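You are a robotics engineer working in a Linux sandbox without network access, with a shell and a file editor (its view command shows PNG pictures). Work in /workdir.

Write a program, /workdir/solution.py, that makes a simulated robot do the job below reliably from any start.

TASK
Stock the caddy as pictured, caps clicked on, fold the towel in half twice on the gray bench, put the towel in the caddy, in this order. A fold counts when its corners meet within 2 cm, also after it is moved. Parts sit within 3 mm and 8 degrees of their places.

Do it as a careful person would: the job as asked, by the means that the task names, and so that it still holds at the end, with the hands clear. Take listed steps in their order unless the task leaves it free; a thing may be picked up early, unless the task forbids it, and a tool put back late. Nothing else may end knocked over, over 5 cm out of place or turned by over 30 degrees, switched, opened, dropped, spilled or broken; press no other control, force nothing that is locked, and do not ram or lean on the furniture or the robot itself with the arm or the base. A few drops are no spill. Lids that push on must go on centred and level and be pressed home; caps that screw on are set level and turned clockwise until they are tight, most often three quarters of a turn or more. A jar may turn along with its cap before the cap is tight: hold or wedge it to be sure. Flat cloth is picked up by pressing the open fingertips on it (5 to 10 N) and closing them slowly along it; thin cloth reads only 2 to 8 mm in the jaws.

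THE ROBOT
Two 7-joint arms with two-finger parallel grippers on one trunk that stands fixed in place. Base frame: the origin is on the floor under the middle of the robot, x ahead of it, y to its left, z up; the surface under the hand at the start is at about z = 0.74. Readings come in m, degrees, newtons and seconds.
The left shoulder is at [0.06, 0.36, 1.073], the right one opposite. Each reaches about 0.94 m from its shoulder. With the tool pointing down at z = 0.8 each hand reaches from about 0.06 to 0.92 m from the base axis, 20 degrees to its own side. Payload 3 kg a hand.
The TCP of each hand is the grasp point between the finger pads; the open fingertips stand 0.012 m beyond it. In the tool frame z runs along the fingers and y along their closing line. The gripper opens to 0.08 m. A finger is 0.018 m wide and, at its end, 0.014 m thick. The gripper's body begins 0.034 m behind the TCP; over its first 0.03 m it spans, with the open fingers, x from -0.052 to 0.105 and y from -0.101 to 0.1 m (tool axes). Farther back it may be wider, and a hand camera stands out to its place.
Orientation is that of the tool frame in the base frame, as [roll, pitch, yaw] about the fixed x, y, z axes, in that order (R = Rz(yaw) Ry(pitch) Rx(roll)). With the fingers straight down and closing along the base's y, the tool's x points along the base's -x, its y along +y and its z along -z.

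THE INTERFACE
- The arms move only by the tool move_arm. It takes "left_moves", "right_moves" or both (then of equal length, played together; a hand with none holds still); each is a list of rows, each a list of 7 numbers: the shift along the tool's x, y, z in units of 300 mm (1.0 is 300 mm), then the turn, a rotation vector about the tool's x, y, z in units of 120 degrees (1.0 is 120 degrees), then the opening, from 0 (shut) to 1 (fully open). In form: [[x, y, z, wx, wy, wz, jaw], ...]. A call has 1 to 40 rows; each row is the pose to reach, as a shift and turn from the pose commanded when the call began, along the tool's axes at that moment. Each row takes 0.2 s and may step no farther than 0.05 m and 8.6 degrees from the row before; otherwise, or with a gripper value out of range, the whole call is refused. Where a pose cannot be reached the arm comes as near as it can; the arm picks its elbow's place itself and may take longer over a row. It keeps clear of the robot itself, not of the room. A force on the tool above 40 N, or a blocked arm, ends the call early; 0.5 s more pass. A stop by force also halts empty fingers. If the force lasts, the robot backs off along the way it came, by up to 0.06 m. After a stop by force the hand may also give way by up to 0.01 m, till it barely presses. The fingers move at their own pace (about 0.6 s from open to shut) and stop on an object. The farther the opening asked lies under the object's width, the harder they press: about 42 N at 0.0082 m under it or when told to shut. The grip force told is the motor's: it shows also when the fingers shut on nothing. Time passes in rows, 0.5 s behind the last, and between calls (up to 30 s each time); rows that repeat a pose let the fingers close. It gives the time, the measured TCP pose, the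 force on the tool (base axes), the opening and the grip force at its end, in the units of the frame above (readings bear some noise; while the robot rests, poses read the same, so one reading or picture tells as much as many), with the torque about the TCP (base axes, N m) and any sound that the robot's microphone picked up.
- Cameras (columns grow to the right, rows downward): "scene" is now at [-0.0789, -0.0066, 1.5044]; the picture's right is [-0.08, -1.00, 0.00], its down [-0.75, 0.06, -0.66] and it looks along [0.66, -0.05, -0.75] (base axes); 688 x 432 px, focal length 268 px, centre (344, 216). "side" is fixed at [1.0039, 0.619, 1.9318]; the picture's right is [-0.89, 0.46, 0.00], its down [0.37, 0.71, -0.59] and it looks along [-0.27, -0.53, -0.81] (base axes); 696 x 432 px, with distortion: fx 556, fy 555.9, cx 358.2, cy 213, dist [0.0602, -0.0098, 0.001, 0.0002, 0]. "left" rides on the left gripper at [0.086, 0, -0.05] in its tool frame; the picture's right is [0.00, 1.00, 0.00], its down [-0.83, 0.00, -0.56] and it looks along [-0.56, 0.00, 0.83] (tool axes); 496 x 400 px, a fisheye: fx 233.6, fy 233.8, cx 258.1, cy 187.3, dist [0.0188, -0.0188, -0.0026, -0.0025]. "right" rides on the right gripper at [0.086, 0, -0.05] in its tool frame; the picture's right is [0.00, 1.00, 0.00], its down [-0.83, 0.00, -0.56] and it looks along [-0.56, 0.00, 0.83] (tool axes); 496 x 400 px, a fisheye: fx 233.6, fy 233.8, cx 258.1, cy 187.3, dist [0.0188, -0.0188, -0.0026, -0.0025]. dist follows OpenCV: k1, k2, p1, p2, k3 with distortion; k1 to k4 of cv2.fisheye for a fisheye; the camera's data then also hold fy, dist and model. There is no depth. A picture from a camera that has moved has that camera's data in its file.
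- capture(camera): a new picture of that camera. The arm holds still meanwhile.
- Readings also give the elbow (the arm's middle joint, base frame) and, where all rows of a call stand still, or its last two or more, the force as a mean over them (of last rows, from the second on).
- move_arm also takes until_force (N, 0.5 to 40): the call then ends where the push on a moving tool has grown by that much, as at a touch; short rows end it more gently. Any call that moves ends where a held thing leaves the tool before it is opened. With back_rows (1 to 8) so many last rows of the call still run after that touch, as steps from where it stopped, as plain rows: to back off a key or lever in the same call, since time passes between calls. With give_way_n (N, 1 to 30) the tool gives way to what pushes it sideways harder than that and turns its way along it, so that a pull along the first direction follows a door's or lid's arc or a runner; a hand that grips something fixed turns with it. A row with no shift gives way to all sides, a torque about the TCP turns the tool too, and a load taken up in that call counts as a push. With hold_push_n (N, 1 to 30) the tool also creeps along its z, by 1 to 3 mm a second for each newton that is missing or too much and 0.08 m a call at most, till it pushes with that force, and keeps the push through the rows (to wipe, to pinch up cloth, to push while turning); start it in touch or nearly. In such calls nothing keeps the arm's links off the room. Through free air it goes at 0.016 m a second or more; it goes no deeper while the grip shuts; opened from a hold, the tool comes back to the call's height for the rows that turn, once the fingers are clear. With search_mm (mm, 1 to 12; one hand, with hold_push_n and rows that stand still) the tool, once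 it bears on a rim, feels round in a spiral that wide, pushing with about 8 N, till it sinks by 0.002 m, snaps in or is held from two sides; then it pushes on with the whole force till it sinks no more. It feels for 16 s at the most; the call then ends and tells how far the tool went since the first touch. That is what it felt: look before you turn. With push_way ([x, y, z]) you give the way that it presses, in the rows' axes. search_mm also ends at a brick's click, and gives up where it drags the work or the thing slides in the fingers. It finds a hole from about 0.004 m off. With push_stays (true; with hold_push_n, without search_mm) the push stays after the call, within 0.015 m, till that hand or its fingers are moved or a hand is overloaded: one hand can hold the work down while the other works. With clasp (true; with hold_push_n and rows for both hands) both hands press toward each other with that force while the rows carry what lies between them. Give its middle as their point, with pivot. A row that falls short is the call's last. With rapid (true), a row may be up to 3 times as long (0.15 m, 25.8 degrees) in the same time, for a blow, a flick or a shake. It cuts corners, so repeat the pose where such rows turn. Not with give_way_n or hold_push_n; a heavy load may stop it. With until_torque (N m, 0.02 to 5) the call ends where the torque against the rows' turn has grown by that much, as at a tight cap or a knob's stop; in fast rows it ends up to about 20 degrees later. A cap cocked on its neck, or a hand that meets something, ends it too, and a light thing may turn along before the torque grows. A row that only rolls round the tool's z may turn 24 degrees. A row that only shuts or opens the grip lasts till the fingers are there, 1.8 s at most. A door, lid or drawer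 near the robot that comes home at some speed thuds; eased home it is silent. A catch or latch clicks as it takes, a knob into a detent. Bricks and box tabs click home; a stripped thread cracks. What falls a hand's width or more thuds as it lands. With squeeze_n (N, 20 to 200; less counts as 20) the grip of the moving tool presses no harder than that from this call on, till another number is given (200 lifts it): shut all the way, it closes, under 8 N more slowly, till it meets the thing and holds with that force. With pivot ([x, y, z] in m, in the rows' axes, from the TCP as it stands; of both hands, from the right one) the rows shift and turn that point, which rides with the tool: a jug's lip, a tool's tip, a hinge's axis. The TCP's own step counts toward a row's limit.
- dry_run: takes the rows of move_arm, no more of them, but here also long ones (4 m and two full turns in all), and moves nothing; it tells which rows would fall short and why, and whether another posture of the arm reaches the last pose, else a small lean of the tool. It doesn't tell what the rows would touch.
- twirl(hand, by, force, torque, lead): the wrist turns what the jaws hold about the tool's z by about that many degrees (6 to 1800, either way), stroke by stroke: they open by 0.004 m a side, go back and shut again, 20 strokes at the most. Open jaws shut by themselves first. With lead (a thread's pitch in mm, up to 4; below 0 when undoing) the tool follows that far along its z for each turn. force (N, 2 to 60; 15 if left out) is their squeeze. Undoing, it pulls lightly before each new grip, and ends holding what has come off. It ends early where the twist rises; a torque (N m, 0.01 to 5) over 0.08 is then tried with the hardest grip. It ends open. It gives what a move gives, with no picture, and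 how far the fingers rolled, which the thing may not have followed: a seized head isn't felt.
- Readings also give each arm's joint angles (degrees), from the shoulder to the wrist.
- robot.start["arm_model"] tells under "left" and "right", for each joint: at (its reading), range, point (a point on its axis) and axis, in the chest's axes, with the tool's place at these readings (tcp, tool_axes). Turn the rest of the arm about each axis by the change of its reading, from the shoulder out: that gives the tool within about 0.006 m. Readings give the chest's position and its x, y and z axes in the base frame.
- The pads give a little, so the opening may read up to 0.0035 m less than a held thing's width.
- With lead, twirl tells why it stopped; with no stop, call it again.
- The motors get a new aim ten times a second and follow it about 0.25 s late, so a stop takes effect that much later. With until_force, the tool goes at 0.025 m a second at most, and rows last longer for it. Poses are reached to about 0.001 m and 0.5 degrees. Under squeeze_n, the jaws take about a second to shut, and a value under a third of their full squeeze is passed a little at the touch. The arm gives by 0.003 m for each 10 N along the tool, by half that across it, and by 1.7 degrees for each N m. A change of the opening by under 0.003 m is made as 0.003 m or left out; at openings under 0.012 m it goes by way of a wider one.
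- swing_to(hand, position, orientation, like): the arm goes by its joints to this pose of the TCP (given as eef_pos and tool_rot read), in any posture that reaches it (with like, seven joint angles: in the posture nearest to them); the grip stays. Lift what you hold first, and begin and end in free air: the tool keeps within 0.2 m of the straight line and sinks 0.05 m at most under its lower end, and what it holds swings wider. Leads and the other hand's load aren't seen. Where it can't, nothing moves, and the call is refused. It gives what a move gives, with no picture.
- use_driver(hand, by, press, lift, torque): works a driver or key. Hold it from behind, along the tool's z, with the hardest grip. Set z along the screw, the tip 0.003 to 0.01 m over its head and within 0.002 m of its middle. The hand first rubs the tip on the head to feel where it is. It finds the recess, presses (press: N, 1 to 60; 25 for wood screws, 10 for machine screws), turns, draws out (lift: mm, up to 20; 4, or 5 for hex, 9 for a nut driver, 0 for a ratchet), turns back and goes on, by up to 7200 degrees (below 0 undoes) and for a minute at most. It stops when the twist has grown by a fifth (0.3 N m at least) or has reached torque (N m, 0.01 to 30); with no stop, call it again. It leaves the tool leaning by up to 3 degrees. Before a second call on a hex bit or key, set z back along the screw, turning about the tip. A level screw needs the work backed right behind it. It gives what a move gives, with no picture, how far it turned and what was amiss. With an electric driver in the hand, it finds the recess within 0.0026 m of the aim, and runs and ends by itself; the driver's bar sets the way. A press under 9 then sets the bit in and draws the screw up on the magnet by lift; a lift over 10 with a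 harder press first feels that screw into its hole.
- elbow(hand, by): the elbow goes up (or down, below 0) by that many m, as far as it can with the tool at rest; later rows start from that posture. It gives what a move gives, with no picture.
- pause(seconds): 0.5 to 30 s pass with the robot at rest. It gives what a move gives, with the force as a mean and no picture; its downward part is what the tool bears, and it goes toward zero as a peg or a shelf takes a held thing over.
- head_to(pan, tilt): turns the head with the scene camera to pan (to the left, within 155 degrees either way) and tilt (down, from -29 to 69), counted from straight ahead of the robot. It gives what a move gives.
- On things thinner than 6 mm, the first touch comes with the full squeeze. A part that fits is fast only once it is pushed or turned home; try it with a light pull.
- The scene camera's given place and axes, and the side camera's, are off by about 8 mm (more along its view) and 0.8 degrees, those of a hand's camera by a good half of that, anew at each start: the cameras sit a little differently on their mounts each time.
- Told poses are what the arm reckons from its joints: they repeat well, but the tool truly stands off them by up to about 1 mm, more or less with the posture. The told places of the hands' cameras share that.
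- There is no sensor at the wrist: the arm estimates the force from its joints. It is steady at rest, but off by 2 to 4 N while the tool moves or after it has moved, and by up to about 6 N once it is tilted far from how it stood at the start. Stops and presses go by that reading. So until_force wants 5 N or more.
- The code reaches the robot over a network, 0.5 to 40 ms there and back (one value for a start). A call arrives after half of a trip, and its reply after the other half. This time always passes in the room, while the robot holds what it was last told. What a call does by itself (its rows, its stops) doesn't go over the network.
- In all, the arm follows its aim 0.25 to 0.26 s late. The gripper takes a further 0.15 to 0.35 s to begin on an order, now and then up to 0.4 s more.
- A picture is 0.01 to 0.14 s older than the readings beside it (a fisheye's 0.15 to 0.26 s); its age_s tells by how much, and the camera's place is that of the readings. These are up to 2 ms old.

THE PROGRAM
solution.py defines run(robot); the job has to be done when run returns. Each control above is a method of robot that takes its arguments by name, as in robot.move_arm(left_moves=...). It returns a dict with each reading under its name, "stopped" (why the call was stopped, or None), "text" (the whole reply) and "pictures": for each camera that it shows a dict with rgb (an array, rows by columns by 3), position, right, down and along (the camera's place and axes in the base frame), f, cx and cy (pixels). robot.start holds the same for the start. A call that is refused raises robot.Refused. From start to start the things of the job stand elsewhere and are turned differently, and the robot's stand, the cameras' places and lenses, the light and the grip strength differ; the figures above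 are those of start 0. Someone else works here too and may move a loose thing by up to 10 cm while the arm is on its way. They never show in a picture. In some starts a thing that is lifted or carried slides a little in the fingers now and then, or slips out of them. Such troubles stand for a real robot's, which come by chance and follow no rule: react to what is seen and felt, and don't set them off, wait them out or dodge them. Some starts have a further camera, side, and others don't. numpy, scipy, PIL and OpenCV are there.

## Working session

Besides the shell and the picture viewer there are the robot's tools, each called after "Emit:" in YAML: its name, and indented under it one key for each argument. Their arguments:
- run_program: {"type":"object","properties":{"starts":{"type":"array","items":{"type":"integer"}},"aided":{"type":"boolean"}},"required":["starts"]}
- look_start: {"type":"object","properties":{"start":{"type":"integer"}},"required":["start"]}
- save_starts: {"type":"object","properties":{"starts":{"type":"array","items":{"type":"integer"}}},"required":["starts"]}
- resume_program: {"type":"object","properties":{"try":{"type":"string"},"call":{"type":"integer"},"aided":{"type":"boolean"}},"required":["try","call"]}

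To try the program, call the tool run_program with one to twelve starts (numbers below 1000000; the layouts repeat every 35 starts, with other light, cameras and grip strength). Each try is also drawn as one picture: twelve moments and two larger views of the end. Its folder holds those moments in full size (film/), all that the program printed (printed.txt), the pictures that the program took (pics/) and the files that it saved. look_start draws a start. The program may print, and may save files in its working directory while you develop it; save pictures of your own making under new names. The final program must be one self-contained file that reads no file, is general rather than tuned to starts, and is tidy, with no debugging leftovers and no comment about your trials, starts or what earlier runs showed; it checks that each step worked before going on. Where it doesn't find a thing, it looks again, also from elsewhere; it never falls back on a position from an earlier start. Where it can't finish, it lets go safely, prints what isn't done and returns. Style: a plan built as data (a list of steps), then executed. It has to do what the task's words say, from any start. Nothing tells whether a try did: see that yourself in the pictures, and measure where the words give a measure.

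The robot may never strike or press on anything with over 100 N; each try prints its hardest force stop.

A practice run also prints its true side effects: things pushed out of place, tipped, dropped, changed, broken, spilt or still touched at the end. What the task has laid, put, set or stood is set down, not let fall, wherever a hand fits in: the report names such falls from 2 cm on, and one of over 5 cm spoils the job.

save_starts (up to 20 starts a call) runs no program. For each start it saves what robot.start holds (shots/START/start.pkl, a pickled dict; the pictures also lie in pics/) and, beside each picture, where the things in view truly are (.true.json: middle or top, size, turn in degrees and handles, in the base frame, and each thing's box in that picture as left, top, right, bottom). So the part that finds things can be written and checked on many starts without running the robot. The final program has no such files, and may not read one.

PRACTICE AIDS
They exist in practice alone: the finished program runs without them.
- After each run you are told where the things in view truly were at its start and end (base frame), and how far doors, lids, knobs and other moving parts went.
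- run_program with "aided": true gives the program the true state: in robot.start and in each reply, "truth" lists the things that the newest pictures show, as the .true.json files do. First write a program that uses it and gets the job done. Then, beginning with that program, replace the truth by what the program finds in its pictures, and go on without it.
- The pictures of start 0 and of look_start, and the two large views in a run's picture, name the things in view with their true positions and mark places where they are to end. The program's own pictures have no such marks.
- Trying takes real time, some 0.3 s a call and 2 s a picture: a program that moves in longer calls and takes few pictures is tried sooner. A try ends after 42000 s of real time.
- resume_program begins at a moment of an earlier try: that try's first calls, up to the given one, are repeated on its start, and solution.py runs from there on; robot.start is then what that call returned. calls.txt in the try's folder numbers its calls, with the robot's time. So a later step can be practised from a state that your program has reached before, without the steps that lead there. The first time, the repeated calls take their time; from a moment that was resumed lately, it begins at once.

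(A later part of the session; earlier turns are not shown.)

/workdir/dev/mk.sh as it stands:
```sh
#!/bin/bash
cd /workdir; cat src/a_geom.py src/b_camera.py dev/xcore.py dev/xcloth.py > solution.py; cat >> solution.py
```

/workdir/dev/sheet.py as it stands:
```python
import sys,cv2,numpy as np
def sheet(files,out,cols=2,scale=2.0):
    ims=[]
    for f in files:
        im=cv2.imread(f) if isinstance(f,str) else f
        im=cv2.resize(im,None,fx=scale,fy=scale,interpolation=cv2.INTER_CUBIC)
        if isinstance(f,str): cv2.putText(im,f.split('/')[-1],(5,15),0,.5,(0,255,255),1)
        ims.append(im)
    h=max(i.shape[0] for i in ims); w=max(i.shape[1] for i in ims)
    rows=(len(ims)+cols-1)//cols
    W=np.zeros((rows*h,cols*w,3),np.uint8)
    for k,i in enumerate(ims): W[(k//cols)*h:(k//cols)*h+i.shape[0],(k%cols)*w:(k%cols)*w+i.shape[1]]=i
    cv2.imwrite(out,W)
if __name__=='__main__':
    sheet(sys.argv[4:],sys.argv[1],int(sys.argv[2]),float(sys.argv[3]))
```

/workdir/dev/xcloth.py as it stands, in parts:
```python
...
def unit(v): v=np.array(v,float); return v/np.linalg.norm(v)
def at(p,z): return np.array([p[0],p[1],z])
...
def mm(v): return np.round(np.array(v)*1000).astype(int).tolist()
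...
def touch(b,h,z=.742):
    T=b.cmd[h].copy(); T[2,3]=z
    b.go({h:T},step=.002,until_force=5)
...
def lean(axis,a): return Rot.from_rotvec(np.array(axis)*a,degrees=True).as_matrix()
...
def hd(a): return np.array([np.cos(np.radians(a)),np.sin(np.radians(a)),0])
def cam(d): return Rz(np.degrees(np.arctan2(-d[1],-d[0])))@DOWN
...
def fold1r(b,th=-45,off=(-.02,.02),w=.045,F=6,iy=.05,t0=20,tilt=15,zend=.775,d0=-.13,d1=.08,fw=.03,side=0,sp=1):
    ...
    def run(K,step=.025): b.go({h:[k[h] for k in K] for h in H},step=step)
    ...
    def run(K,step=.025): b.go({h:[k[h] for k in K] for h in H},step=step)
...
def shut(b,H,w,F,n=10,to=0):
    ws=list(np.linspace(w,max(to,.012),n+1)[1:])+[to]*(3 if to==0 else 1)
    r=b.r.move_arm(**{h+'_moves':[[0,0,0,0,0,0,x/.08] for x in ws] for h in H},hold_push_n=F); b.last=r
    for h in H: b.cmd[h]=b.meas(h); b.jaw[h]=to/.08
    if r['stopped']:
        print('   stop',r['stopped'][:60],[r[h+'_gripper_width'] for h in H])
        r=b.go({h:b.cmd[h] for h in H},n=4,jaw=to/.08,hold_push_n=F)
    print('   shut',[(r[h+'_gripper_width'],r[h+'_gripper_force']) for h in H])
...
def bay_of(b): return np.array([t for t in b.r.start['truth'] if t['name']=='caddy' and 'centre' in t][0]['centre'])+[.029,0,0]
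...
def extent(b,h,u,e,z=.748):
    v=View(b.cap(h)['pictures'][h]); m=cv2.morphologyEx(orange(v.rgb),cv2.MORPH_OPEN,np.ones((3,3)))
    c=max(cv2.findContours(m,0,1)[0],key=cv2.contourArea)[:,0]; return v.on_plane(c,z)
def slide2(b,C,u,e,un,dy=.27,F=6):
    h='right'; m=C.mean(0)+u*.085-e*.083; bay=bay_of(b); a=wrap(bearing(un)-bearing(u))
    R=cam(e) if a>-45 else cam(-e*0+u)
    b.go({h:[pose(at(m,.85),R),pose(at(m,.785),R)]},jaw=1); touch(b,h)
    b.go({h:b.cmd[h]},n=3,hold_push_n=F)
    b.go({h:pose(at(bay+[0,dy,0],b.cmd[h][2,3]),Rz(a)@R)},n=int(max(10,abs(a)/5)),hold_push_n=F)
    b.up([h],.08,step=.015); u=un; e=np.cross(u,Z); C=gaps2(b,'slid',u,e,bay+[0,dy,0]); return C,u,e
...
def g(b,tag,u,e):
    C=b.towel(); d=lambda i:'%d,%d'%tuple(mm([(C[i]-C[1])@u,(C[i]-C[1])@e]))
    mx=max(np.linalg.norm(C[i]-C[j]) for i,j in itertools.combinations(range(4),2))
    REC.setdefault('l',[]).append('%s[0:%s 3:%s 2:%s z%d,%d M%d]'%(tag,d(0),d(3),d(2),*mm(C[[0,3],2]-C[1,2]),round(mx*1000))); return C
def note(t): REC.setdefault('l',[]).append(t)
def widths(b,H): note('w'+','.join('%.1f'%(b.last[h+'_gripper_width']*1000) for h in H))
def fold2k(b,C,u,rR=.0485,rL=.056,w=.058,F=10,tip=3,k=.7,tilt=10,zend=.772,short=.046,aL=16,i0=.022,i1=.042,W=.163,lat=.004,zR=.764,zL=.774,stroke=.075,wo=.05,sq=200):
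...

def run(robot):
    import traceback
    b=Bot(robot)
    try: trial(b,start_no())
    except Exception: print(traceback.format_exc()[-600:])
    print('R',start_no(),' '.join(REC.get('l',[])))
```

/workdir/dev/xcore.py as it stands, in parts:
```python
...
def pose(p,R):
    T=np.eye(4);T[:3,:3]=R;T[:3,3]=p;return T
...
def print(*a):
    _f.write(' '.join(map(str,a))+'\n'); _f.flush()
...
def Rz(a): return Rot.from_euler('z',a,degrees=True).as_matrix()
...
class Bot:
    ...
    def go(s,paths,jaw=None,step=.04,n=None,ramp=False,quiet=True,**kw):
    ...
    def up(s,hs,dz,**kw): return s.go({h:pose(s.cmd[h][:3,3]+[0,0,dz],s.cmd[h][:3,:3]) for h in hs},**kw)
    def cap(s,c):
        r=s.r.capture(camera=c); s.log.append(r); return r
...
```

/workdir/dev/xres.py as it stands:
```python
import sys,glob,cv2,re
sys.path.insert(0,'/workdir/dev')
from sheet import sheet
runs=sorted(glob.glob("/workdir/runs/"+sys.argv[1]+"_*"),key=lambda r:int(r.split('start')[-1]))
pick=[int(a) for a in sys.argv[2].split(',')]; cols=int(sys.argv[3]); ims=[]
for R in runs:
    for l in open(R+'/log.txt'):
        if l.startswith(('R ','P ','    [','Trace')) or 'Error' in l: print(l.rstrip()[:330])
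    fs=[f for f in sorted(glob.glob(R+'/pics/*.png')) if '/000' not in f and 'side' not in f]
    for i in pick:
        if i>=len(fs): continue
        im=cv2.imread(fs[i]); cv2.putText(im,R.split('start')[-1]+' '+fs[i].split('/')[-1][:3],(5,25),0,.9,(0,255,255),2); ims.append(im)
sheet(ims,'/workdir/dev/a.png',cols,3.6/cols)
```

Emit:
run_program:
  starts: [56,91,126,161,196,231,266,301,336,371,406,441]
  aided: true

```text
start 56: the program ran to its end; ended at 107 s after 49 calls; force stops 0; side effects: none; picture: runs/035_start56/film.png
truly, at the start (base frame, m): polish bottle middle [0.456, 0.285, 0.795], turned -171.0 degrees; cleaner bottle middle [0.526, 0.227, 0.795], turned -155.0 degrees; red buffing block middle [0.635, 0.286, 0.752], turned 112.0 degrees; blue buffing block middle [0.41, 0.26, 0.782], turned 111.0 degrees; black bottle cap middle [0.555, 0.343, 0.76], turned 122.0 degrees; black bottle cap middle [0.38, 0.314, 0.76], turned 120.0 degrees; towel middle [0.517, -0.071, 0.741], its own corners [[0.343, 0.109, 0.741], [0.342, -0.233, 0.741], [0.683, -0.243, 0.741], [0.684, 0.1, 0.741]], 100% lying open; gray bench top [0.697, -0.07, 0.74], turned 90.0 degrees; caddy top [0.531, -0.4, 0.746], turned -90.0 degrees; care goods board middle [0.472, 0.258, 0.746], turned -81.0 degrees; caddy middle [0.502, -0.4, 0.752], turned -90.0 degrees; towel tub middle [0.767, 0.415, 0.77], turned -107.0 degrees; care kit leaflet middle [0.855, -0.105, 0.873], turned -97.0 degrees
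truly, at the end (base frame, m): polish bottle middle [0.456, 0.285, 0.795], turned -171.0 degrees; cleaner bottle middle [0.526, 0.227, 0.795], turned -155.0 degrees; red buffing block middle [0.635, 0.286, 0.752], turned 112.0 degrees; blue buffing block middle [0.41, 0.26, 0.782], turned 111.0 degrees; black bottle cap middle [0.555, 0.343, 0.76], turned 122.0 degrees; black bottle cap middle [0.38, 0.314, 0.76], turned 120.0 degrees; towel middle [0.531, -0.403, 0.751], its own corners [[0.444, -0.337, 0.758], [0.453, -0.322, 0.747], [0.45, -0.317, 0.749], [0.445, -0.334, 0.751]], 28% lying open; gray bench top [0.697, -0.07, 0.74], turned 90.0 degrees; caddy top [0.531, -0.4, 0.746], turned -90.0 degrees; caddy middle [0.502, -0.4, 0.752], turned -90.0 degrees; care goods board middle [0.472, 0.258, 0.746], turned -81.0 degrees; towel tub middle [0.767, 0.415, 0.77], turned -107.0 degrees; care kit leaflet middle [0.855, -0.105, 0.873], turned -97.0 degrees

start 91: the program ran to its end; ended at 105 s after 49 calls; force stops 0; side effects: none; picture: runs/035_start91/film.png
truly, at the start (base frame, m): polish bottle middle [0.456, 0.285, 0.795], turned -171.0 degrees; cleaner bottle middle [0.526, 0.227, 0.795], turned -155.0 degrees; red buffing block middle [0.635, 0.286, 0.752], turned 112.0 degrees; blue buffing block middle [0.41, 0.26, 0.782], turned 111.0 degrees; black bottle cap middle [0.555, 0.343, 0.76], turned 122.0 degrees; black bottle cap middle [0.38, 0.314, 0.76], turned 120.0 degrees; towel middle [0.517, -0.071, 0.741], its own corners [[0.343, 0.109, 0.741], [0.342, -0.233, 0.741], [0.683, -0.243, 0.741], [0.684, 0.1, 0.741]], 100% lying open; gray bench top [0.697, -0.07, 0.74], turned 90.0 degrees; caddy top [0.531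, -0.4, 0.746], turned -90.0 degrees; care goods board middle [0.472, 0.258, 0.746], turned -81.0 degrees; caddy middle [0.502, -0.4, 0.752], turned -90.0 degrees; towel tub middle [0.767, 0.415, 0.77], turned -107.0 degrees; care kit leaflet middle [0.855, -0.105, 0.873], turned -97.0 degrees
truly, at the end (base frame, m): polish bottle middle [0.456, 0.285, 0.795], turned -171.0 degrees; cleaner bottle middle [0.526, 0.227, 0.795], turned -155.0 degrees; red buffing block middle [0.635, 0.286, 0.752], turned 112.0 degrees; blue buffing block middle [0.41, 0.26, 0.782], turned 111.0 degrees; black bottle cap middle [0.555, 0.343, 0.76], turned 122.0 degrees; black bottle cap middle [0.38, 0.314, 0.76], turned 120.0 degrees; towel middle [0.54, -0.394, 0.751], its own corners [[0.47, -0.31, 0.757], [0.473, -0.301, 0.747], [0.472, -0.3, 0.749], [0.482, -0.301, 0.751]], 27% lying open; gray bench top [0.697, -0.07, 0.74], turned 90.0 degrees; caddy top [0.531, -0.4, 0.746], turned -90.0 degrees; caddy middle [0.502, -0.4, 0.752], turned -90.0 degrees; care goods board middle [0.472, 0.258, 0.746], turned -81.0 degrees; care kit leaflet middle [0.855, -0.105, 0.873], turned -97.0 degrees; towel tub middle [0.767, 0.415, 0.77], turned -107.0 degrees

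start 126: the program ran to its end; ended at 105 s after 49 calls; force stops 1, the hardest at 48 N; side effects: none; picture: runs/035_start126/film.png
truly, at the start (base frame, m): polish bottle middle [0.456, 0.285, 0.795], turned -171.0 degrees; cleaner bottle middle [0.526, 0.227, 0.795], turned -155.0 degrees; red buffing block middle [0.635, 0.286, 0.752], turned 112.0 degrees; blue buffing block middle [0.41, 0.26, 0.782], turned 111.0 degrees; black bottle cap middle [0.555, 0.343, 0.76], turned 122.0 degrees; black bottle cap middle [0.38, 0.314, 0.76], turned 120.0 degrees; towel middle [0.517, -0.071, 0.741], its own corners [[0.343, 0.109, 0.741], [0.342, -0.233, 0.741], [0.683, -0.243, 0.741], [0.684, 0.1, 0.741]], 100% lying open; gray bench top [0.697, -0.07, 0.74], turned 90.0 degrees; caddy top [0.531, -0.4, 0.746], turned -90.0 degrees; care goods board middle [0.472, 0.258, 0.746], turned -81.0 degrees; caddy middle [0.502, -0.4, 0.752], turned -90.0 degrees; towel tub middle [0.767, 0.415, 0.77], turned -107.0 degrees; care kit leaflet middle [0.855, -0.105, 0.873], turned -97.0 degrees
truly, at the end (base frame, m): polish bottle middle [0.456, 0.285, 0.795], turned -171.0 degrees; cleaner bottle middle [0.526, 0.227, 0.795], turned -155.0 degrees; red buffing block middle [0.635, 0.286, 0.752], turned 112.0 degrees; blue buffing block middle [0.41, 0.26, 0.782], turned 111.0 degrees; black bottle cap middle [0.555, 0.343, 0.76], turned 122.0 degrees; black bottle cap middle [0.38, 0.314, 0.76], turned 120.0 degrees; towel middle [0.526, -0.387, 0.751], its own corners [[0.429, -0.343, 0.756], [0.46, -0.303, 0.747], [0.441, -0.301, 0.747], [0.456, -0.293, 0.75]], 29% lying open; gray bench top [0.697, -0.07, 0.74], turned 90.0 degrees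; caddy top [0.531, -0.4, 0.746], turned -90.0 degrees; caddy middle [0.502, -0.4, 0.752], turned -90.0 degrees; care goods board middle [0.472, 0.258, 0.746], turned -81.0 degrees; towel tub middle [0.767, 0.415, 0.77], turned -107.0 degrees; care kit leaflet middle [0.855, -0.105, 0.873], turned -97.0 degrees

start 161: the program ran to its end; ended at 115 s after 49 calls; force stops 0; side effects: none; picture: runs/035_start161/film.png
truly, at the start (base frame, m): polish bottle middle [0.456, 0.285, 0.795], turned -171.0 degrees; cleaner bottle middle [0.526, 0.227, 0.795], turned -155.0 degrees; red buffing block middle [0.635, 0.286, 0.752], turned 112.0 degrees; blue buffing block middle [0.41, 0.26, 0.782], turned 111.0 degrees; black bottle cap middle [0.555, 0.343, 0.76], turned 122.0 degrees; black bottle cap middle [0.38, 0.314, 0.76], turned 120.0 degrees; towel middle [0.517, -0.071, 0.741], its own corners [[0.343, 0.109, 0.741], [0.342, -0.233, 0.741], [0.683, -0.243, 0.741], [0.684, 0.1, 0.741]], 100% lying open; gray bench top [0.697, -0.07, 0.74], turned 90.0 degrees; caddy top [0.531, -0.4, 0.746], turned -90.0 degrees; care goods board middle [0.472, 0.258, 0.746], turned -81.0 degrees; caddy middle [0.502, -0.4, 0.752], turned -90.0 degrees; towel tub middle [0.767, 0.415, 0.77], turned -107.0 degrees; care kit leaflet middle [0.855, -0.105, 0.873], turned -97.0 degrees
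truly, at the end (base frame, m): polish bottle middle [0.456, 0.285, 0.795], turned -171.0 degrees; cleaner bottle middle [0.526, 0.227, 0.795], turned -155.0 degrees; red buffing block middle [0.635, 0.286, 0.752], turned 112.0 degrees; blue buffing block middle [0.41, 0.26, 0.782], turned 111.0 degrees; black bottle cap middle [0.555, 0.343, 0.76], turned 122.0 degrees; black bottle cap middle [0.38, 0.314, 0.76], turned 120.0 degrees; towel middle [0.533, -0.396, 0.751], its own corners [[0.45, -0.33, 0.759], [0.459, -0.304, 0.747], [0.457, -0.301, 0.749], [0.469, -0.314, 0.751]], 28% lying open; gray bench top [0.697, -0.07, 0.74], turned 90.0 degrees; caddy top [0.531, -0.4, 0.746], turned -90.0 degrees; caddy middle [0.502, -0.4, 0.752], turned -90.0 degrees; care goods board middle [0.472, 0.258, 0.746], turned -81.0 degrees; towel tub middle [0.767, 0.415, 0.77], turned -107.0 degrees; care kit leaflet middle [0.855, -0.105, 0.873], turned -97.0 degrees

start 196: the program ran to its end; ended at 104 s after 49 calls; force stops 0; side effects: none; picture: runs/035_start196/film.png
truly, at the start (base frame, m): polish bottle middle [0.456, 0.285, 0.795], turned -171.0 degrees; cleaner bottle middle [0.526, 0.227, 0.795], turned -155.0 degrees; red buffing block middle [0.635, 0.286, 0.752], turned 112.0 degrees; blue buffing block middle [0.41, 0.26, 0.782], turned 111.0 degrees; black bottle cap middle [0.555, 0.343, 0.76], turned 122.0 degrees; black bottle cap middle [0.38, 0.314, 0.76], turned 120.0 degrees; towel middle [0.517, -0.071, 0.741], its own corners [[0.343, 0.109, 0.741], [0.342, -0.233, 0.741], [0.683, -0.243, 0.741], [0.684, 0.1, 0.741]], 100% lying open; gray bench top [0.697, -0.07, 0.74], turned 90.0 degrees; caddy top [0.531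, -0.4, 0.746], turned -90.0 degrees; care goods board middle [0.472, 0.258, 0.746], turned -81.0 degrees; caddy middle [0.502, -0.4, 0.752], turned -90.0 degrees; towel tub middle [0.767, 0.415, 0.77], turned -107.0 degrees; care kit leaflet middle [0.855, -0.105, 0.873], turned -97.0 degrees
truly, at the end (base frame, m): polish bottle middle [0.456, 0.285, 0.795], turned -171.0 degrees; cleaner bottle middle [0.526, 0.227, 0.795], turned -155.0 degrees; red buffing block middle [0.635, 0.286, 0.752], turned 112.0 degrees; blue buffing block middle [0.41, 0.26, 0.782], turned 111.0 degrees; black bottle cap middle [0.555, 0.343, 0.76], turned 122.0 degrees; black bottle cap middle [0.38, 0.314, 0.76], turned 120.0 degrees; towel middle [0.54, -0.404, 0.751], its own corners [[0.469, -0.322, 0.76], [0.473, -0.312, 0.747], [0.471, -0.31, 0.749], [0.479, -0.314, 0.751]], 27% lying open; gray bench top [0.697, -0.07, 0.74], turned 90.0 degrees; caddy top [0.531, -0.4, 0.746], turned -90.0 degrees; caddy middle [0.502, -0.4, 0.752], turned -90.0 degrees; care goods board middle [0.472, 0.258, 0.746], turned -81.0 degrees; towel tub middle [0.767, 0.415, 0.77], turned -107.0 degrees; care kit leaflet middle [0.855, -0.105, 0.873], turned -97.0 degrees

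start 231: the program ran to its end; ended at 101 s after 49 calls; force stops 0; side effects: none; picture: runs/035_start231/film.png
truly, at the start (base frame, m): polish bottle middle [0.456, 0.285, 0.795], turned -171.0 degrees; cleaner bottle middle [0.526, 0.227, 0.795], turned -155.0 degrees; red buffing block middle [0.635, 0.286, 0.752], turned 112.0 degrees; blue buffing block middle [0.41, 0.26, 0.782], turned 111.0 degrees; black bottle cap middle [0.555, 0.343, 0.76], turned 122.0 degrees; black bottle cap middle [0.38, 0.314, 0.76], turned 120.0 degrees; towel middle [0.517, -0.07, 0.741], its own corners [[0.343, 0.109, 0.741], [0.342, -0.233, 0.741], [0.683, -0.243, 0.741], [0.684, 0.101, 0.741]], 100% lying open; gray bench top [0.697, -0.07, 0.74], turned 90.0 degrees; caddy top [0.531, -0.4, 0.746], turned -90.0 degrees; care goods board middle [0.472, 0.258, 0.746], turned -81.0 degrees; caddy middle [0.502, -0.4, 0.752], turned -90.0 degrees; towel tub middle [0.767, 0.416, 0.77], turned -107.0 degrees; care kit leaflet middle [0.855, -0.105, 0.873], turned -97.0 degrees
truly, at the end (base frame, m): polish bottle middle [0.456, 0.285, 0.795], turned -171.0 degrees; cleaner bottle middle [0.526, 0.227, 0.795], turned -155.0 degrees; red buffing block middle [0.635, 0.286, 0.752], turned 112.0 degrees; blue buffing block middle [0.41, 0.26, 0.782], turned 111.0 degrees; black bottle cap middle [0.555, 0.343, 0.76], turned 122.0 degrees; black bottle cap middle [0.38, 0.314, 0.76], turned 120.0 degrees; towel middle [0.529, -0.397, 0.751], its own corners [[0.439, -0.334, 0.76], [0.46, -0.307, 0.747], [0.453, -0.304, 0.749], [0.444, -0.328, 0.75]], 29% lying open; gray bench top [0.697, -0.07, 0.74], turned 90.0 degrees; caddy top [0.531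, -0.4, 0.746], turned -90.0 degrees; caddy middle [0.502, -0.4, 0.752], turned -90.0 degrees; care goods board middle [0.472, 0.258, 0.746], turned -81.0 degrees; towel tub middle [0.767, 0.416, 0.77], turned -107.0 degrees; care kit leaflet middle [0.855, -0.105, 0.873], turned -97.0 degrees

start 266: the program ran to its end; ended at 104 s after 49 calls; force stops 0; side effects: none; picture: runs/035_start266/film.png
truly, at the start (base frame, m): polish bottle middle [0.456, 0.285, 0.795], turned -171.0 degrees; cleaner bottle middle [0.526, 0.227, 0.795], turned -155.0 degrees; red buffing block middle [0.635, 0.286, 0.752], turned 112.0 degrees; blue buffing block middle [0.41, 0.26, 0.782], turned 111.0 degrees; black bottle cap middle [0.555, 0.343, 0.76], turned 122.0 degrees; black bottle cap middle [0.38, 0.314, 0.76], turned 120.0 degrees; towel middle [0.517, -0.071, 0.741], its own corners [[0.343, 0.109, 0.741], [0.342, -0.233, 0.741], [0.683, -0.243, 0.741], [0.684, 0.1, 0.741]], 100% lying open; gray bench top [0.697, -0.07, 0.74], turned 90.0 degrees; caddy top [0.531, -0.4, 0.746], turned -90.0 degrees; caddy middle [0.502, -0.4, 0.752], turned -90.0 degrees; care kit leaflet middle [0.855, -0.105, 0.873], turned -97.0 degrees; care goods board middle [0.472, 0.258, 0.746], turned -81.0 degrees; towel tub middle [0.767, 0.415, 0.77], turned -107.0 degrees
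truly, at the end (base frame, m): polish bottle middle [0.456, 0.285, 0.795], turned -171.0 degrees; cleaner bottle middle [0.526, 0.227, 0.795], turned -155.0 degrees; red buffing block middle [0.635, 0.286, 0.752], turned 112.0 degrees; blue buffing block middle [0.41, 0.26, 0.782], turned 111.0 degrees; black bottle cap middle [0.555, 0.343, 0.76], turned 122.0 degrees; black bottle cap middle [0.38, 0.314, 0.76], turned 120.0 degrees; towel middle [0.531, -0.404, 0.751], its own corners [[0.475, -0.306, 0.755], [0.461, -0.337, 0.747], [0.463, -0.321, 0.747], [0.458, -0.301, 0.761]], 29% lying open; gray bench top [0.697, -0.07, 0.74], turned 90.0 degrees; caddy top [0.531, -0.4, 0.746], turned -90.0 degrees; caddy middle [0.502, -0.4, 0.752], turned -90.0 degrees; care goods board middle [0.472, 0.258, 0.746], turned -81.0 degrees; towel tub middle [0.767, 0.415, 0.77], turned -107.0 degrees; care kit leaflet middle [0.857, -0.105, 0.873], turned -97.0 degrees

start 301: the program ran to its end; ended at 104 s after 49 calls; force stops 0; side effects: none; picture: runs/035_start301/film.png
truly, at the start (base frame, m): polish bottle middle [0.456, 0.285, 0.795], turned -171.0 degrees; cleaner bottle middle [0.526, 0.227, 0.795], turned -155.0 degrees; red buffing block middle [0.635, 0.286, 0.752], turned 112.0 degrees; blue buffing block middle [0.41, 0.26, 0.782], turned 111.0 degrees; black bottle cap middle [0.555, 0.343, 0.76], turned 122.0 degrees; black bottle cap middle [0.38, 0.314, 0.76], turned 120.0 degrees; towel middle [0.517, -0.07, 0.741], its own corners [[0.343, 0.109, 0.741], [0.342, -0.233, 0.741], [0.683, -0.243, 0.741], [0.684, 0.101, 0.741]], 100% lying open; gray bench top [0.697, -0.07, 0.74], turned 90.0 degrees; caddy top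 [0.531, -0.4, 0.746], turned -90.0 degrees; care goods board middle [0.472, 0.258, 0.746], turned -81.0 degrees; towel tub middle [0.767, 0.416, 0.77], turned -107.0 degrees; caddy middle [0.502, -0.4, 0.752], turned -90.0 degrees; care kit leaflet middle [0.855, -0.105, 0.873], turned -97.0 degrees
truly, at the end (base frame, m): polish bottle middle [0.456, 0.285, 0.795], turned -171.0 degrees; cleaner bottle middle [0.526, 0.227, 0.795], turned -155.0 degrees; red buffing block middle [0.635, 0.286, 0.752], turned 112.0 degrees; blue buffing block middle [0.41, 0.26, 0.782], turned 111.0 degrees; black bottle cap middle [0.555, 0.343, 0.76], turned 122.0 degrees; black bottle cap middle [0.38, 0.314, 0.76], turned 120.0 degrees; towel middle [0.532, -0.395, 0.752], its own corners [[0.451, -0.325, 0.757], [0.465, -0.299, 0.747], [0.464, -0.297, 0.749], [0.467, -0.311, 0.761]], 26% lying open; gray bench top [0.697, -0.07, 0.74], turned 90.0 degrees; caddy top [0.531, -0.4, 0.746], turned -90.0 degrees; caddy middle [0.502, -0.4, 0.752], turned -90.0 degrees; care goods board middle [0.472, 0.258, 0.746], turned -81.0 degrees; towel tub middle [0.767, 0.416, 0.77], turned -107.0 degrees; care kit leaflet middle [0.855, -0.105, 0.873], turned -97.0 degrees

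start 336: the program ran to its end; ended at 106 s after 49 calls; force stops 0; side effects: none; picture: runs/035_start336/film.png
truly, at the start (base frame, m): polish bottle middle [0.456, 0.285, 0.795], turned -171.0 degrees; cleaner bottle middle [0.526, 0.227, 0.795], turned -155.0 degrees; red buffing block middle [0.635, 0.286, 0.752], turned 112.0 degrees; blue buffing block middle [0.41, 0.26, 0.782], turned 111.0 degrees; black bottle cap middle [0.555, 0.343, 0.76], turned 122.0 degrees; black bottle cap middle [0.38, 0.314, 0.76], turned 120.0 degrees; towel middle [0.517, -0.071, 0.741], its own corners [[0.343, 0.109, 0.741], [0.342, -0.233, 0.741], [0.683, -0.243, 0.741], [0.684, 0.1, 0.741]], 100% lying open; gray bench top [0.697, -0.07, 0.74], turned 90.0 degrees; caddy top [0.531, -0.4, 0.746], turned -90.0 degrees; care goods board middle [0.472, 0.258, 0.746], turned -81.0 degrees; caddy middle [0.502, -0.4, 0.752], turned -90.0 degrees; towel tub middle [0.767, 0.415, 0.77], turned -107.0 degrees; care kit leaflet middle [0.855, -0.105, 0.873], turned -97.0 degrees
truly, at the end (base frame, m): polish bottle middle [0.456, 0.285, 0.795], turned -171.0 degrees; cleaner bottle middle [0.526, 0.227, 0.795], turned -155.0 degrees; red buffing block middle [0.635, 0.286, 0.752], turned 112.0 degrees; blue buffing block middle [0.41, 0.26, 0.782], turned 111.0 degrees; black bottle cap middle [0.555, 0.343, 0.76], turned 122.0 degrees; black bottle cap middle [0.38, 0.314, 0.76], turned 120.0 degrees; towel middle [0.538, -0.388, 0.75], its own corners [[0.456, -0.32, 0.754], [0.478, -0.291, 0.747], [0.477, -0.287, 0.749], [0.483, -0.289, 0.751]], 29% lying open; gray bench top [0.697, -0.07, 0.74], turned 90.0 degrees; caddy top [0.531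, -0.4, 0.746], turned -90.0 degrees; caddy middle [0.502, -0.4, 0.752], turned -90.0 degrees; care goods board middle [0.472, 0.258, 0.746], turned -81.0 degrees; care kit leaflet middle [0.855, -0.105, 0.873], turned -97.0 degrees; towel tub middle [0.767, 0.415, 0.77], turned -107.0 degrees

start 371: the program ran to its end; ended at 98 s after 49 calls; force stops 1, the hardest at 59 N; side effects: none; picture: runs/035_start371/film.png
truly, at the start (base frame, m): polish bottle middle [0.456, 0.285, 0.795], turned -171.0 degrees; cleaner bottle middle [0.526, 0.227, 0.795], turned -155.0 degrees; red buffing block middle [0.635, 0.286, 0.752], turned 112.0 degrees; blue buffing block middle [0.41, 0.26, 0.782], turned 111.0 degrees; black bottle cap middle [0.555, 0.343, 0.76], turned 122.0 degrees; black bottle cap middle [0.38, 0.314, 0.76], turned 120.0 degrees; towel middle [0.517, -0.071, 0.741], its own corners [[0.343, 0.109, 0.741], [0.342, -0.233, 0.741], [0.683, -0.243, 0.741], [0.684, 0.1, 0.741]], 100% lying open; gray bench top [0.697, -0.07, 0.74], turned 90.0 degrees; caddy top [0.531, -0.4, 0.746], turned -90.0 degrees; care goods board middle [0.472, 0.258, 0.746], turned -81.0 degrees; caddy middle [0.502, -0.4, 0.752], turned -90.0 degrees; care kit leaflet middle [0.855, -0.105, 0.873], turned -97.0 degrees; towel tub middle [0.767, 0.415, 0.77], turned -107.0 degrees
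truly, at the end (base frame, m): polish bottle middle [0.456, 0.285, 0.795], turned -171.0 degrees; cleaner bottle middle [0.526, 0.227, 0.795], turned -155.0 degrees; red buffing block middle [0.635, 0.286, 0.752], turned 112.0 degrees; blue buffing block middle [0.41, 0.26, 0.782], turned 111.0 degrees; black bottle cap middle [0.555, 0.343, 0.76], turned 122.0 degrees; black bottle cap middle [0.38, 0.314, 0.76], turned 120.0 degrees; towel middle [0.527, -0.395, 0.751], its own corners [[0.438, -0.33, 0.753], [0.452, -0.31, 0.747], [0.448, -0.304, 0.749], [0.439, -0.329, 0.75]], 28% lying open; gray bench top [0.697, -0.07, 0.74], turned 90.0 degrees; caddy top [0.531, -0.4, 0.746], turned -90.0 degrees; caddy middle [0.502, -0.4, 0.752], turned -90.0 degrees; care goods board middle [0.472, 0.258, 0.746], turned -81.0 degrees; towel tub middle [0.767, 0.415, 0.77], turned -107.0 degrees; care kit leaflet middle [0.855, -0.105, 0.873], turned -97.0 degrees

start 406: the program ran to its end; ended at 106 s after 49 calls; force stops 1, the hardest at 53 N; side effects: none; picture: runs/035_start406/film.png
truly, at the start (base frame, m): polish bottle middle [0.456, 0.285, 0.795], turned -171.0 degrees; cleaner bottle middle [0.526, 0.227, 0.795], turned -155.0 degrees; red buffing block middle [0.635, 0.286, 0.752], turned 112.0 degrees; blue buffing block middle [0.41, 0.26, 0.782], turned 111.0 degrees; black bottle cap middle [0.555, 0.343, 0.76], turned 122.0 degrees; black bottle cap middle [0.38, 0.314, 0.76], turned 120.0 degrees; towel middle [0.517, -0.071, 0.741], its own corners [[0.343, 0.109, 0.741], [0.342, -0.233, 0.741], [0.683, -0.243, 0.741], [0.684, 0.1, 0.741]], 100% lying open; gray bench top [0.697, -0.07, 0.74], turned 90.0 degrees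; caddy top [0.531, -0.4, 0.746], turned -90.0 degrees; care goods board middle [0.472, 0.258, 0.746], turned -81.0 degrees; caddy middle [0.502, -0.4, 0.752], turned -90.0 degrees; towel tub middle [0.767, 0.415, 0.77], turned -107.0 degrees; care kit leaflet middle [0.855, -0.105, 0.873], turned -97.0 degrees
truly, at the end (base frame, m): polish bottle middle [0.456, 0.285, 0.795], turned -171.0 degrees; cleaner bottle middle [0.526, 0.227, 0.795], turned -155.0 degrees; red buffing block middle [0.635, 0.286, 0.752], turned 112.0 degrees; blue buffing block middle [0.41, 0.26, 0.782], turned 111.0 degrees; black bottle cap middle [0.555, 0.343, 0.76], turned 122.0 degrees; black bottle cap middle [0.38, 0.314, 0.76], turned 120.0 degrees; towel middle [0.536, -0.402, 0.751], its own corners [[0.456, -0.323, 0.76], [0.459, -0.323, 0.747], [0.457, -0.316, 0.749], [0.465, -0.317, 0.75]], 28% lying open; gray bench top [0.697, -0.07, 0.74], turned 90.0 degrees; caddy top [0.531, -0.4, 0.746], turned -90.0 degrees; caddy middle [0.502, -0.4, 0.752], turned -90.0 degrees; care goods board middle [0.472, 0.258, 0.746], turned -81.0 degrees; care kit leaflet middle [0.855, -0.105, 0.873], turned -97.0 degrees; towel tub middle [0.767, 0.415, 0.77], turned -107.0 degrees

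start 441: the program ran to its end; ended at 104 s after 49 calls; force stops 0; side effects: none; picture: runs/035_start441/film.png
truly, at the start (base frame, m): polish bottle middle [0.456, 0.285, 0.795], turned -171.0 degrees; cleaner bottle middle [0.526, 0.227, 0.795], turned -155.0 degrees; red buffing block middle [0.635, 0.286, 0.752], turned 112.0 degrees; blue buffing block middle [0.41, 0.26, 0.782], turned 111.0 degrees; black bottle cap middle [0.555, 0.343, 0.76], turned 122.0 degrees; black bottle cap middle [0.38, 0.314, 0.76], turned 120.0 degrees; towel middle [0.517, -0.07, 0.741], its own corners [[0.343, 0.109, 0.741], [0.342, -0.233, 0.741], [0.683, -0.243, 0.741], [0.684, 0.101, 0.741]], 100% lying open; gray bench top [0.697, -0.07, 0.74], turned 90.0 degrees; caddy top [0.531, -0.4, 0.746], turned -90.0 degrees; care goods board middle [0.472, 0.258, 0.746], turned -81.0 degrees; caddy middle [0.502, -0.4, 0.752], turned -90.0 degrees; towel tub middle [0.767, 0.416, 0.77], turned -107.0 degrees; care kit leaflet middle [0.855, -0.105, 0.873], turned -97.0 degrees
truly, at the end (base frame, m): polish bottle middle [0.456, 0.285, 0.795], turned -171.0 degrees; cleaner bottle middle [0.526, 0.227, 0.795], turned -155.0 degrees; red buffing block middle [0.635, 0.286, 0.752], turned 112.0 degrees; blue buffing block middle [0.41, 0.26, 0.782], turned 111.0 degrees; black bottle cap middle [0.555, 0.343, 0.76], turned 122.0 degrees; black bottle cap middle [0.38, 0.314, 0.76], turned 120.0 degrees; towel middle [0.537, -0.393, 0.751], its own corners [[0.452, -0.325, 0.755], [0.473, -0.294, 0.747], [0.47, -0.291, 0.749], [0.468, -0.311, 0.751]], 29% lying open; gray bench top [0.697, -0.07, 0.74], turned 90.0 degrees; caddy top [0.531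, -0.4, 0.746], turned -90.0 degrees; caddy middle [0.502, -0.4, 0.752], turned -90.0 degrees; care goods board middle [0.472, 0.258, 0.746], turned -81.0 degrees; care kit leaflet middle [0.855, -0.105, 0.873], turned -97.0 degrees; towel tub middle [0.767, 0.416, 0.77], turned -107.0 degrees
```

```bash
cd /workdir; python dev/xres.py 035 1,3,4 9
```

```text
P 56 {'i0': 0.02} {'reach': 0.025, 'w': 0.04}
R 56 w3.4,3.6 held[0:48,5 3:45,2 2:-8,2 z16,49 M72] open[0:4,6 3:-2,6 2:-9,3 z12,4 M17] flap[0:3,5 3:-2,6 2:-9,3 z12,5 M16] grip[0:5,6 3:0,5 2:-8,3 z12,3 M17] w4.3 END[0:15,9 3:12,8 2:-5,3 z11,4 M23]
P 91 {'i0': 0.027, 'aL': 18} {'reach': 0.034, 'w': 0.049}
R 91 w5.0,3.2 held[0:59,0 3:42,-4 2:-10,1 z19,49 M71] open[0:-1,1 3:-11,-4 2:-9,1 z14,4 M15] flap[0:-4,1 3:-11,-5 2:-9,0 z11,4 M13] grip[0:-2,-1 3:-8,-6 2:-9,0 z9,4 M11] w4.3 END[0:9,3 3:0,-9 2:-1,1 z10,4 M16]
P 126 {'i0': 0.02, 'i1': 0.05, 'aL': 18} {'reach': 0.026, 'w': 0.045, 'sym': True}
R 126 w11.2,3.5 held[0:42,7 3:36,-2 2:-1,20 z14,49 M65] open[0:7,7 3:-18,1 2:-1,19 z17,3 M30] flap[0:5,8 3:-17,1 2:-1,20 z14,3 M26] grip[0:26,20 3:-13,6 2:-1,20 z14,4 M43] w2.1 END[0:40,31 3:-10,4 2:-2,19 z9,3 M57]
P 161 {'i0': 0.02} {'reach': 0.046, 'w': 0.06}
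R 161 w4.0,3.4 held[0:47,5 3:42,-6 2:-5,3 z16,48 M67] open[0:10,13 3:-7,-1 2:-5,3 z13,3 M24] flap[0:9,12 3:-7,-1 2:-5,3 z13,3 M23] grip[0:20,11 3:4,-7 2:-6,2 z13,3 M30] w3.4 END[0:26,9 3:10,-10 2:-3,2 z12,4 M31]
P 196 {'i0': 0.027, 'aL': 18} {'reach': 0.025, 'w': 0.04}
R 196 w4.0,3.6 held[0:55,-1 3:42,-4 2:-9,3 z14,51 M71] open[0:-2,5 3:-10,-2 2:-8,4 z16,3 M17] flap[0:-4,4 3:-11,-2 2:-9,3 z13,5 M14] grip[0:1,4 3:-6,-2 2:-8,3 z14,4 M15] w4.3 END[0:10,4 3:2,-6 2:-2,2 z13,4 M17]
P 231 {'i0': 0.02, 'i1': 0.05, 'aL': 18} {'reach': 0.034, 'w': 0.049}
R 231 w3.7,3.7 held[0:49,9 3:43,6 2:-6,5 z17,49 M68] open[0:3,7 3:-4,7 2:-6,5 z14,4 M16] flap[0:2,7 3:-4,7 2:-6,6 z13,4 M15] grip[0:3,7 3:-2,7 2:-6,5 z14,4 M16] w4.8 END[0:27,21 3:21,16 2:-3,7 z13,3 M37]
P 266 {'i0': 0.02} {'reach': 0.026, 'w': 0.045, 'sym': True}
R 266 w2.9,2.7 held[0:40,-10 3:49,9 2:-14,1 z19,20 M66] open[0:-1,-7 3:-36,6 2:-15,1 z9,17 M40] flap[0:-13,-5 3:-36,5 2:-15,0 z9,19 M41] grip[0:-17,-5 3:-33,6 2:-15,1 z14,18 M38] w3.4 END[0:-31,-14 3:-36,3 2:-16,-2 z8,14 M39]
P 301 {'i0': 0.027, 'aL': 18} {'reach': 0.046, 'w': 0.06}
R 301 w4.0,10.2 held[0:57,2 3:44,-5 2:-9,2 z9,24 M67] open[0:7,8 3:-1,-3 2:-9,3 z14,19 M21] flap[0:5,8 3:-8,0 2:-10,3 z12,15 M19] grip[0:12,13 3:-1,-1 2:-9,1 z12,16 M27] w4.0 END[0:26,14 3:12,-2 2:-2,1 z10,14 M32]
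P 336 {'i0': 0.02, 'i1': 0.05, 'aL': 18} {'reach': 0.025, 'w': 0.04}
R 336 w10.1,3.6 held[0:46,4 3:40,-2 2:-8,2 z16,47 M67] open[0:-1,4 3:-8,-2 2:-9,2 z13,4 M14] flap[0:-1,4 3:-8,-2 2:-9,2 z12,4 M13] grip[0:12,8 3:-7,-2 2:-8,2 z13,4 M24] w2.1 END[0:29,22 3:-2,-5 2:-4,1 z7,4 M41]
P 371 {'i0': 0.02} {'reach': 0.034, 'w': 0.049}
R 371 w3.5,3.8 held[0:47,5 3:44,7 2:-9,4 z16,47 M71] open[0:1,5 3:-3,6 2:-9,4 z14,4 M16] flap[0:0,4 3:-4,5 2:-9,3 z11,4 M12] grip[0:0,5 3:-3,5 2:-9,4 z12,4 M13] w7.0 END[0:20,14 3:19,13 2:-6,4 z6,3 M28]
P 406 {'i0': 0.027, 'aL': 18} {'reach': 0.026, 'w': 0.045, 'sym': True}
R 406 w4.3,3.6 held[0:53,-1 3:39,-6 2:-10,3 z16,50 M70] open[0:-4,5 3:-12,2 2:-10,3 z14,3 M15] flap[0:-4,6 3:-13,3 2:-9,3 z13,3 M15] grip[0:1,1 3:-6,-3 2:-8,3 z13,3 M15] w4.0 END[0:0,3 3:-6,-6 2:-7,2 z13,3 M15]
P 441 {'i0': 0.02, 'i1': 0.05, 'aL': 18} {'reach': 0.046, 'w': 0.06}
R 441 w3.5,3.7 held[0:50,9 3:45,8 2:-9,3 z17,48 M71] open[0:2,6 3:-5,8 2:-9,4 z12,3 M15] flap[0:3,7 3:-4,9 2:-9,4 z11,3 M15] grip[0:10,6 3:4,5 2:-8,4 z11,3 M20] w4.4 END[0:31,21 3:17,5 2:-3,3 z8,4 M39]
```

View /workdir/dev/a.png

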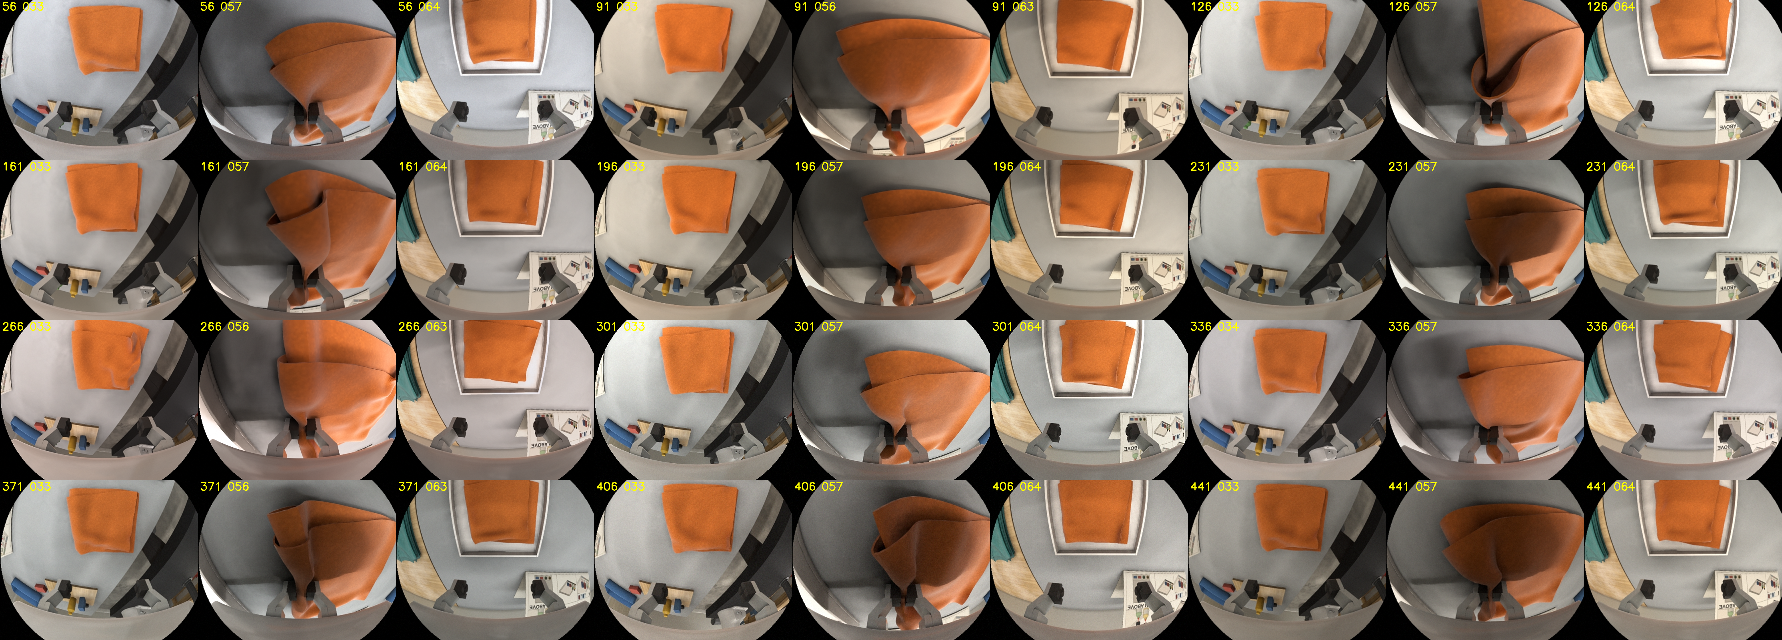

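```bash
cd /workdir; for s in 126 266 161; do grep -v '^R\|^P' runs/035_start$s/log.txt | head -6; done; for s in 371 406; do grep 'stop' runs/035_start$s/log.txt; done; grep -h ' f1 ' runs/03[1-5]_*/log.txt | awk '{print $3,$4,$6,$7}' | tr '\n' ' '; grep -h -i "force stop\|hardest" runs/035_start126/*.txt | head; python - <<'E'
s=open('dev/xcloth.py').read()
add='''
def transfer6(b,C,u,e,closed=False,d=.026,F=5,zc=.80,zend=.775,dy=.26,wo=.06,sq=200,curve=.04,tilt=15):
    h='right'; bay=bay_of(b); o=np.array([0,-1.,0])
    un=hd(-135 if closed else 45)
    C,u,e=slide2(b,C,u,e,un,dy=dy); g(b,'slid',u,e); m=bay+[0,dy,0]; R=cam(o)
    b.go({h:pose(at(m-o*.05,.95),R)}); P=extent(b,h,u,e,.747)
    k=P@o; front=P[k>k.max()-.004].mean(0); back=P[k<k.min()+.004].mean(0); sg=-1 if closed else 1
    tip=C[np.argmax(C@o*sg)].copy(); tip[0]=C[:,0].mean(); err=(back if closed else front)-tip; note('err%s'%mm(err[:2]))
    if closed:
        tip=front-err*[0,1,0]; Q=P[abs(k-k.max()+.03)<.004]; tip[0]=(Q[:,0].min()+Q[:,0].max())/2
    P=tip-o*d
    b.go({h:[pose(at(P,.84),R),pose(at(P,.775),R)]},jaw=1,squeeze_n=sq); touch(b,h); note('z%.0f'%(b.last[h+'_eef_pos'][2]*1000-740)); b.cap(h)
    shut(b,[h],.08,F,n=12); g(b,'grip',u,e); b.cap(h)
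    p0=b.cmd[h][:3,3].copy(); p2=at(bay+[0,.03,0],0); p3=at(bay+[curve,-.065,0],0); a=np.degrees(np.arctan2(curve,.095))
    T=lambda p,z,a,t:pose(at(p,z),Rz(a)@lean(np.cross(Z,o),t)@R)
    b.go({h:[T(p0+o*.015,zc,0,tilt),T(p2,zc,a/2,tilt),T(p2+(p3-p2)*.7,zc,a,tilt),T(p3,zend,a,tilt)]},step=.012); widths(b,[h]); g(b,'in',u,e); b.cap(h)
    b.go({h:b.cmd[h]},n=4,jaw=wo/.08)
    b.go({h:[T(p3,.86,a,0),pose(at(bay-o*.05,.95),R)]},step=.015); b.go({h:b.cmd[h]},jaw=1); b.cap(h); C=g(b,'rel',u,e)
    v=(C.mean(0)-p3)*[1,1,0] if closed else -hd(a-90); v=unit(v); mid=(C.mean(0)-v*.118) if closed else C.mean(0)+v*.118
    turn_=45-a if not closed else 45-a
    b.go({h:[pose(at(mid,.84),R),pose(at(mid,.79),R)]},jaw=1); touch(b,h); b.go({h:b.cmd[h]},n=2,hold_push_n=5)
    b.go({h:pose(at(bay,b.cmd[h][2,3]),Rz(turn_)@R)},n=10,hold_push_n=5); b.up([h],.06,step=.015); b.go({h:pose(at(bay-o*.05,.95),R)}); b.cap(h); g(b,'END',u,e)
'''
s=s.replace('\ndef run(robot):',add+'\ndef run(robot):')
open('dev/xcloth.py','w').write(s)
E
dev/mk.sh <<'E'
def trial(b,s):
    k=s//35-1
    p=dict(i0=.024,aL=18)
    q=[dict(),dict(closed=True),dict(d=.02),dict(closed=True,d=.018)][k%4]
    print('P',s,q)
    C=fold1r(b,th=-70,iy=.035,off=(.01,-.02)); C,u,e=fold2k(b,C,hd(20),**p)
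    transfer6(b,C,u,e,**q)
E
```

```text
   pinch [(0.0024, 24.0, 0.754), (0.0024, 24.2, 0.7545)] None
   f1 03 [9, 1] 12 [10, -3] 01 [343, 0] 32 [343, -4] max 352 z [1, 1, 2, 3] top 0.757 [[179, 64], [-164, 64]]
   ppinch [(0.0109, 24.4), (0.0038, 23.9)]
   slid 03 [22, 6] 12 [0, -20] 01 [5, 7] 32 [-17, -19] max 26 z [15, 1, 1, 4] top 0.769 [[-77, 84], [-82, 77]]
   shut [(0.0021, 23.9)]
   pinch [(0.0026, 30.1, 0.7541), (0.0022, 29.8, 0.7535)] None
   f1 03 [14, -21] 12 [15, -2] 01 [342, -24] 32 [342, -5] max 357 z [1, 1, 1, 1] top 0.765 [[193, 40], [-149, 63]]
   ppinch [(0.0029, 30.0), (0.0053, 7.3)]
   slid 03 [21, -11] 12 [15, -1] 01 [-15, -4] 32 [-21, 6] max 41 z [13, 1, 1, 20] top 0.768 [[-84, 80], [-69, 84]]
   shut [(0.0078, 10.8)]
   pinch [(0.0022, 28.7, 0.7538), (0.0022, 29.2, 0.7537)] None
   f1 03 [10, 2] 12 [9, 0] 01 [343, -2] 32 [343, -4] max 353 z [1, 1, 2, 3] top 0.757 [[180, 66], [-163, 68]]
   ppinch [(0.0043, 28.9), (0.004, 28.4)]
   slid 03 [16, 13] 12 [6, -3] 01 [9, 12] 32 [-1, -4] max 23 z [15, 1, 3, 4] top 0.773 [[-75, 92], [-84, 80]]
   ppinch [(0.0037, 29.0)]
[9, 2] [9, -2] [9, 1] [9, 0] [9, 2] [8, -4] [10, 1] [7, -3] [9, 0] [9, -4] [10, 2] [8, -4] [8, 2] [8, -5] [9, 1] [9, -3] [9, 2] [10, -3] [9, 1] [10, -1] [10, 2] [9, 0] [8, 2] [8, -5] [8, 2] [9, -4] [9, 2] [8, -5] [8, 2] [7, -6] [9, 2] [9, -1] [8, 2] [9, -3] [9, 1] [9, 0] [9, 2] [8, -2] [9, 2] [8, -5] [9, 1] [8, -5] [11, 2] [8, 0] [9, 1] [10, -3] [10, 2] [9, 0] [10, 1] [8, -4] [9, 2] [9, -4] [14, -21] [15, -2] [11, -1] [9, -3] [11, 1] [8, -4] [10, 1] [7, -5] [13, 0] [7, -5] [10, 1] [8, -5] [10, 2] [9, -2] [9, 1] [8, 0] 
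```

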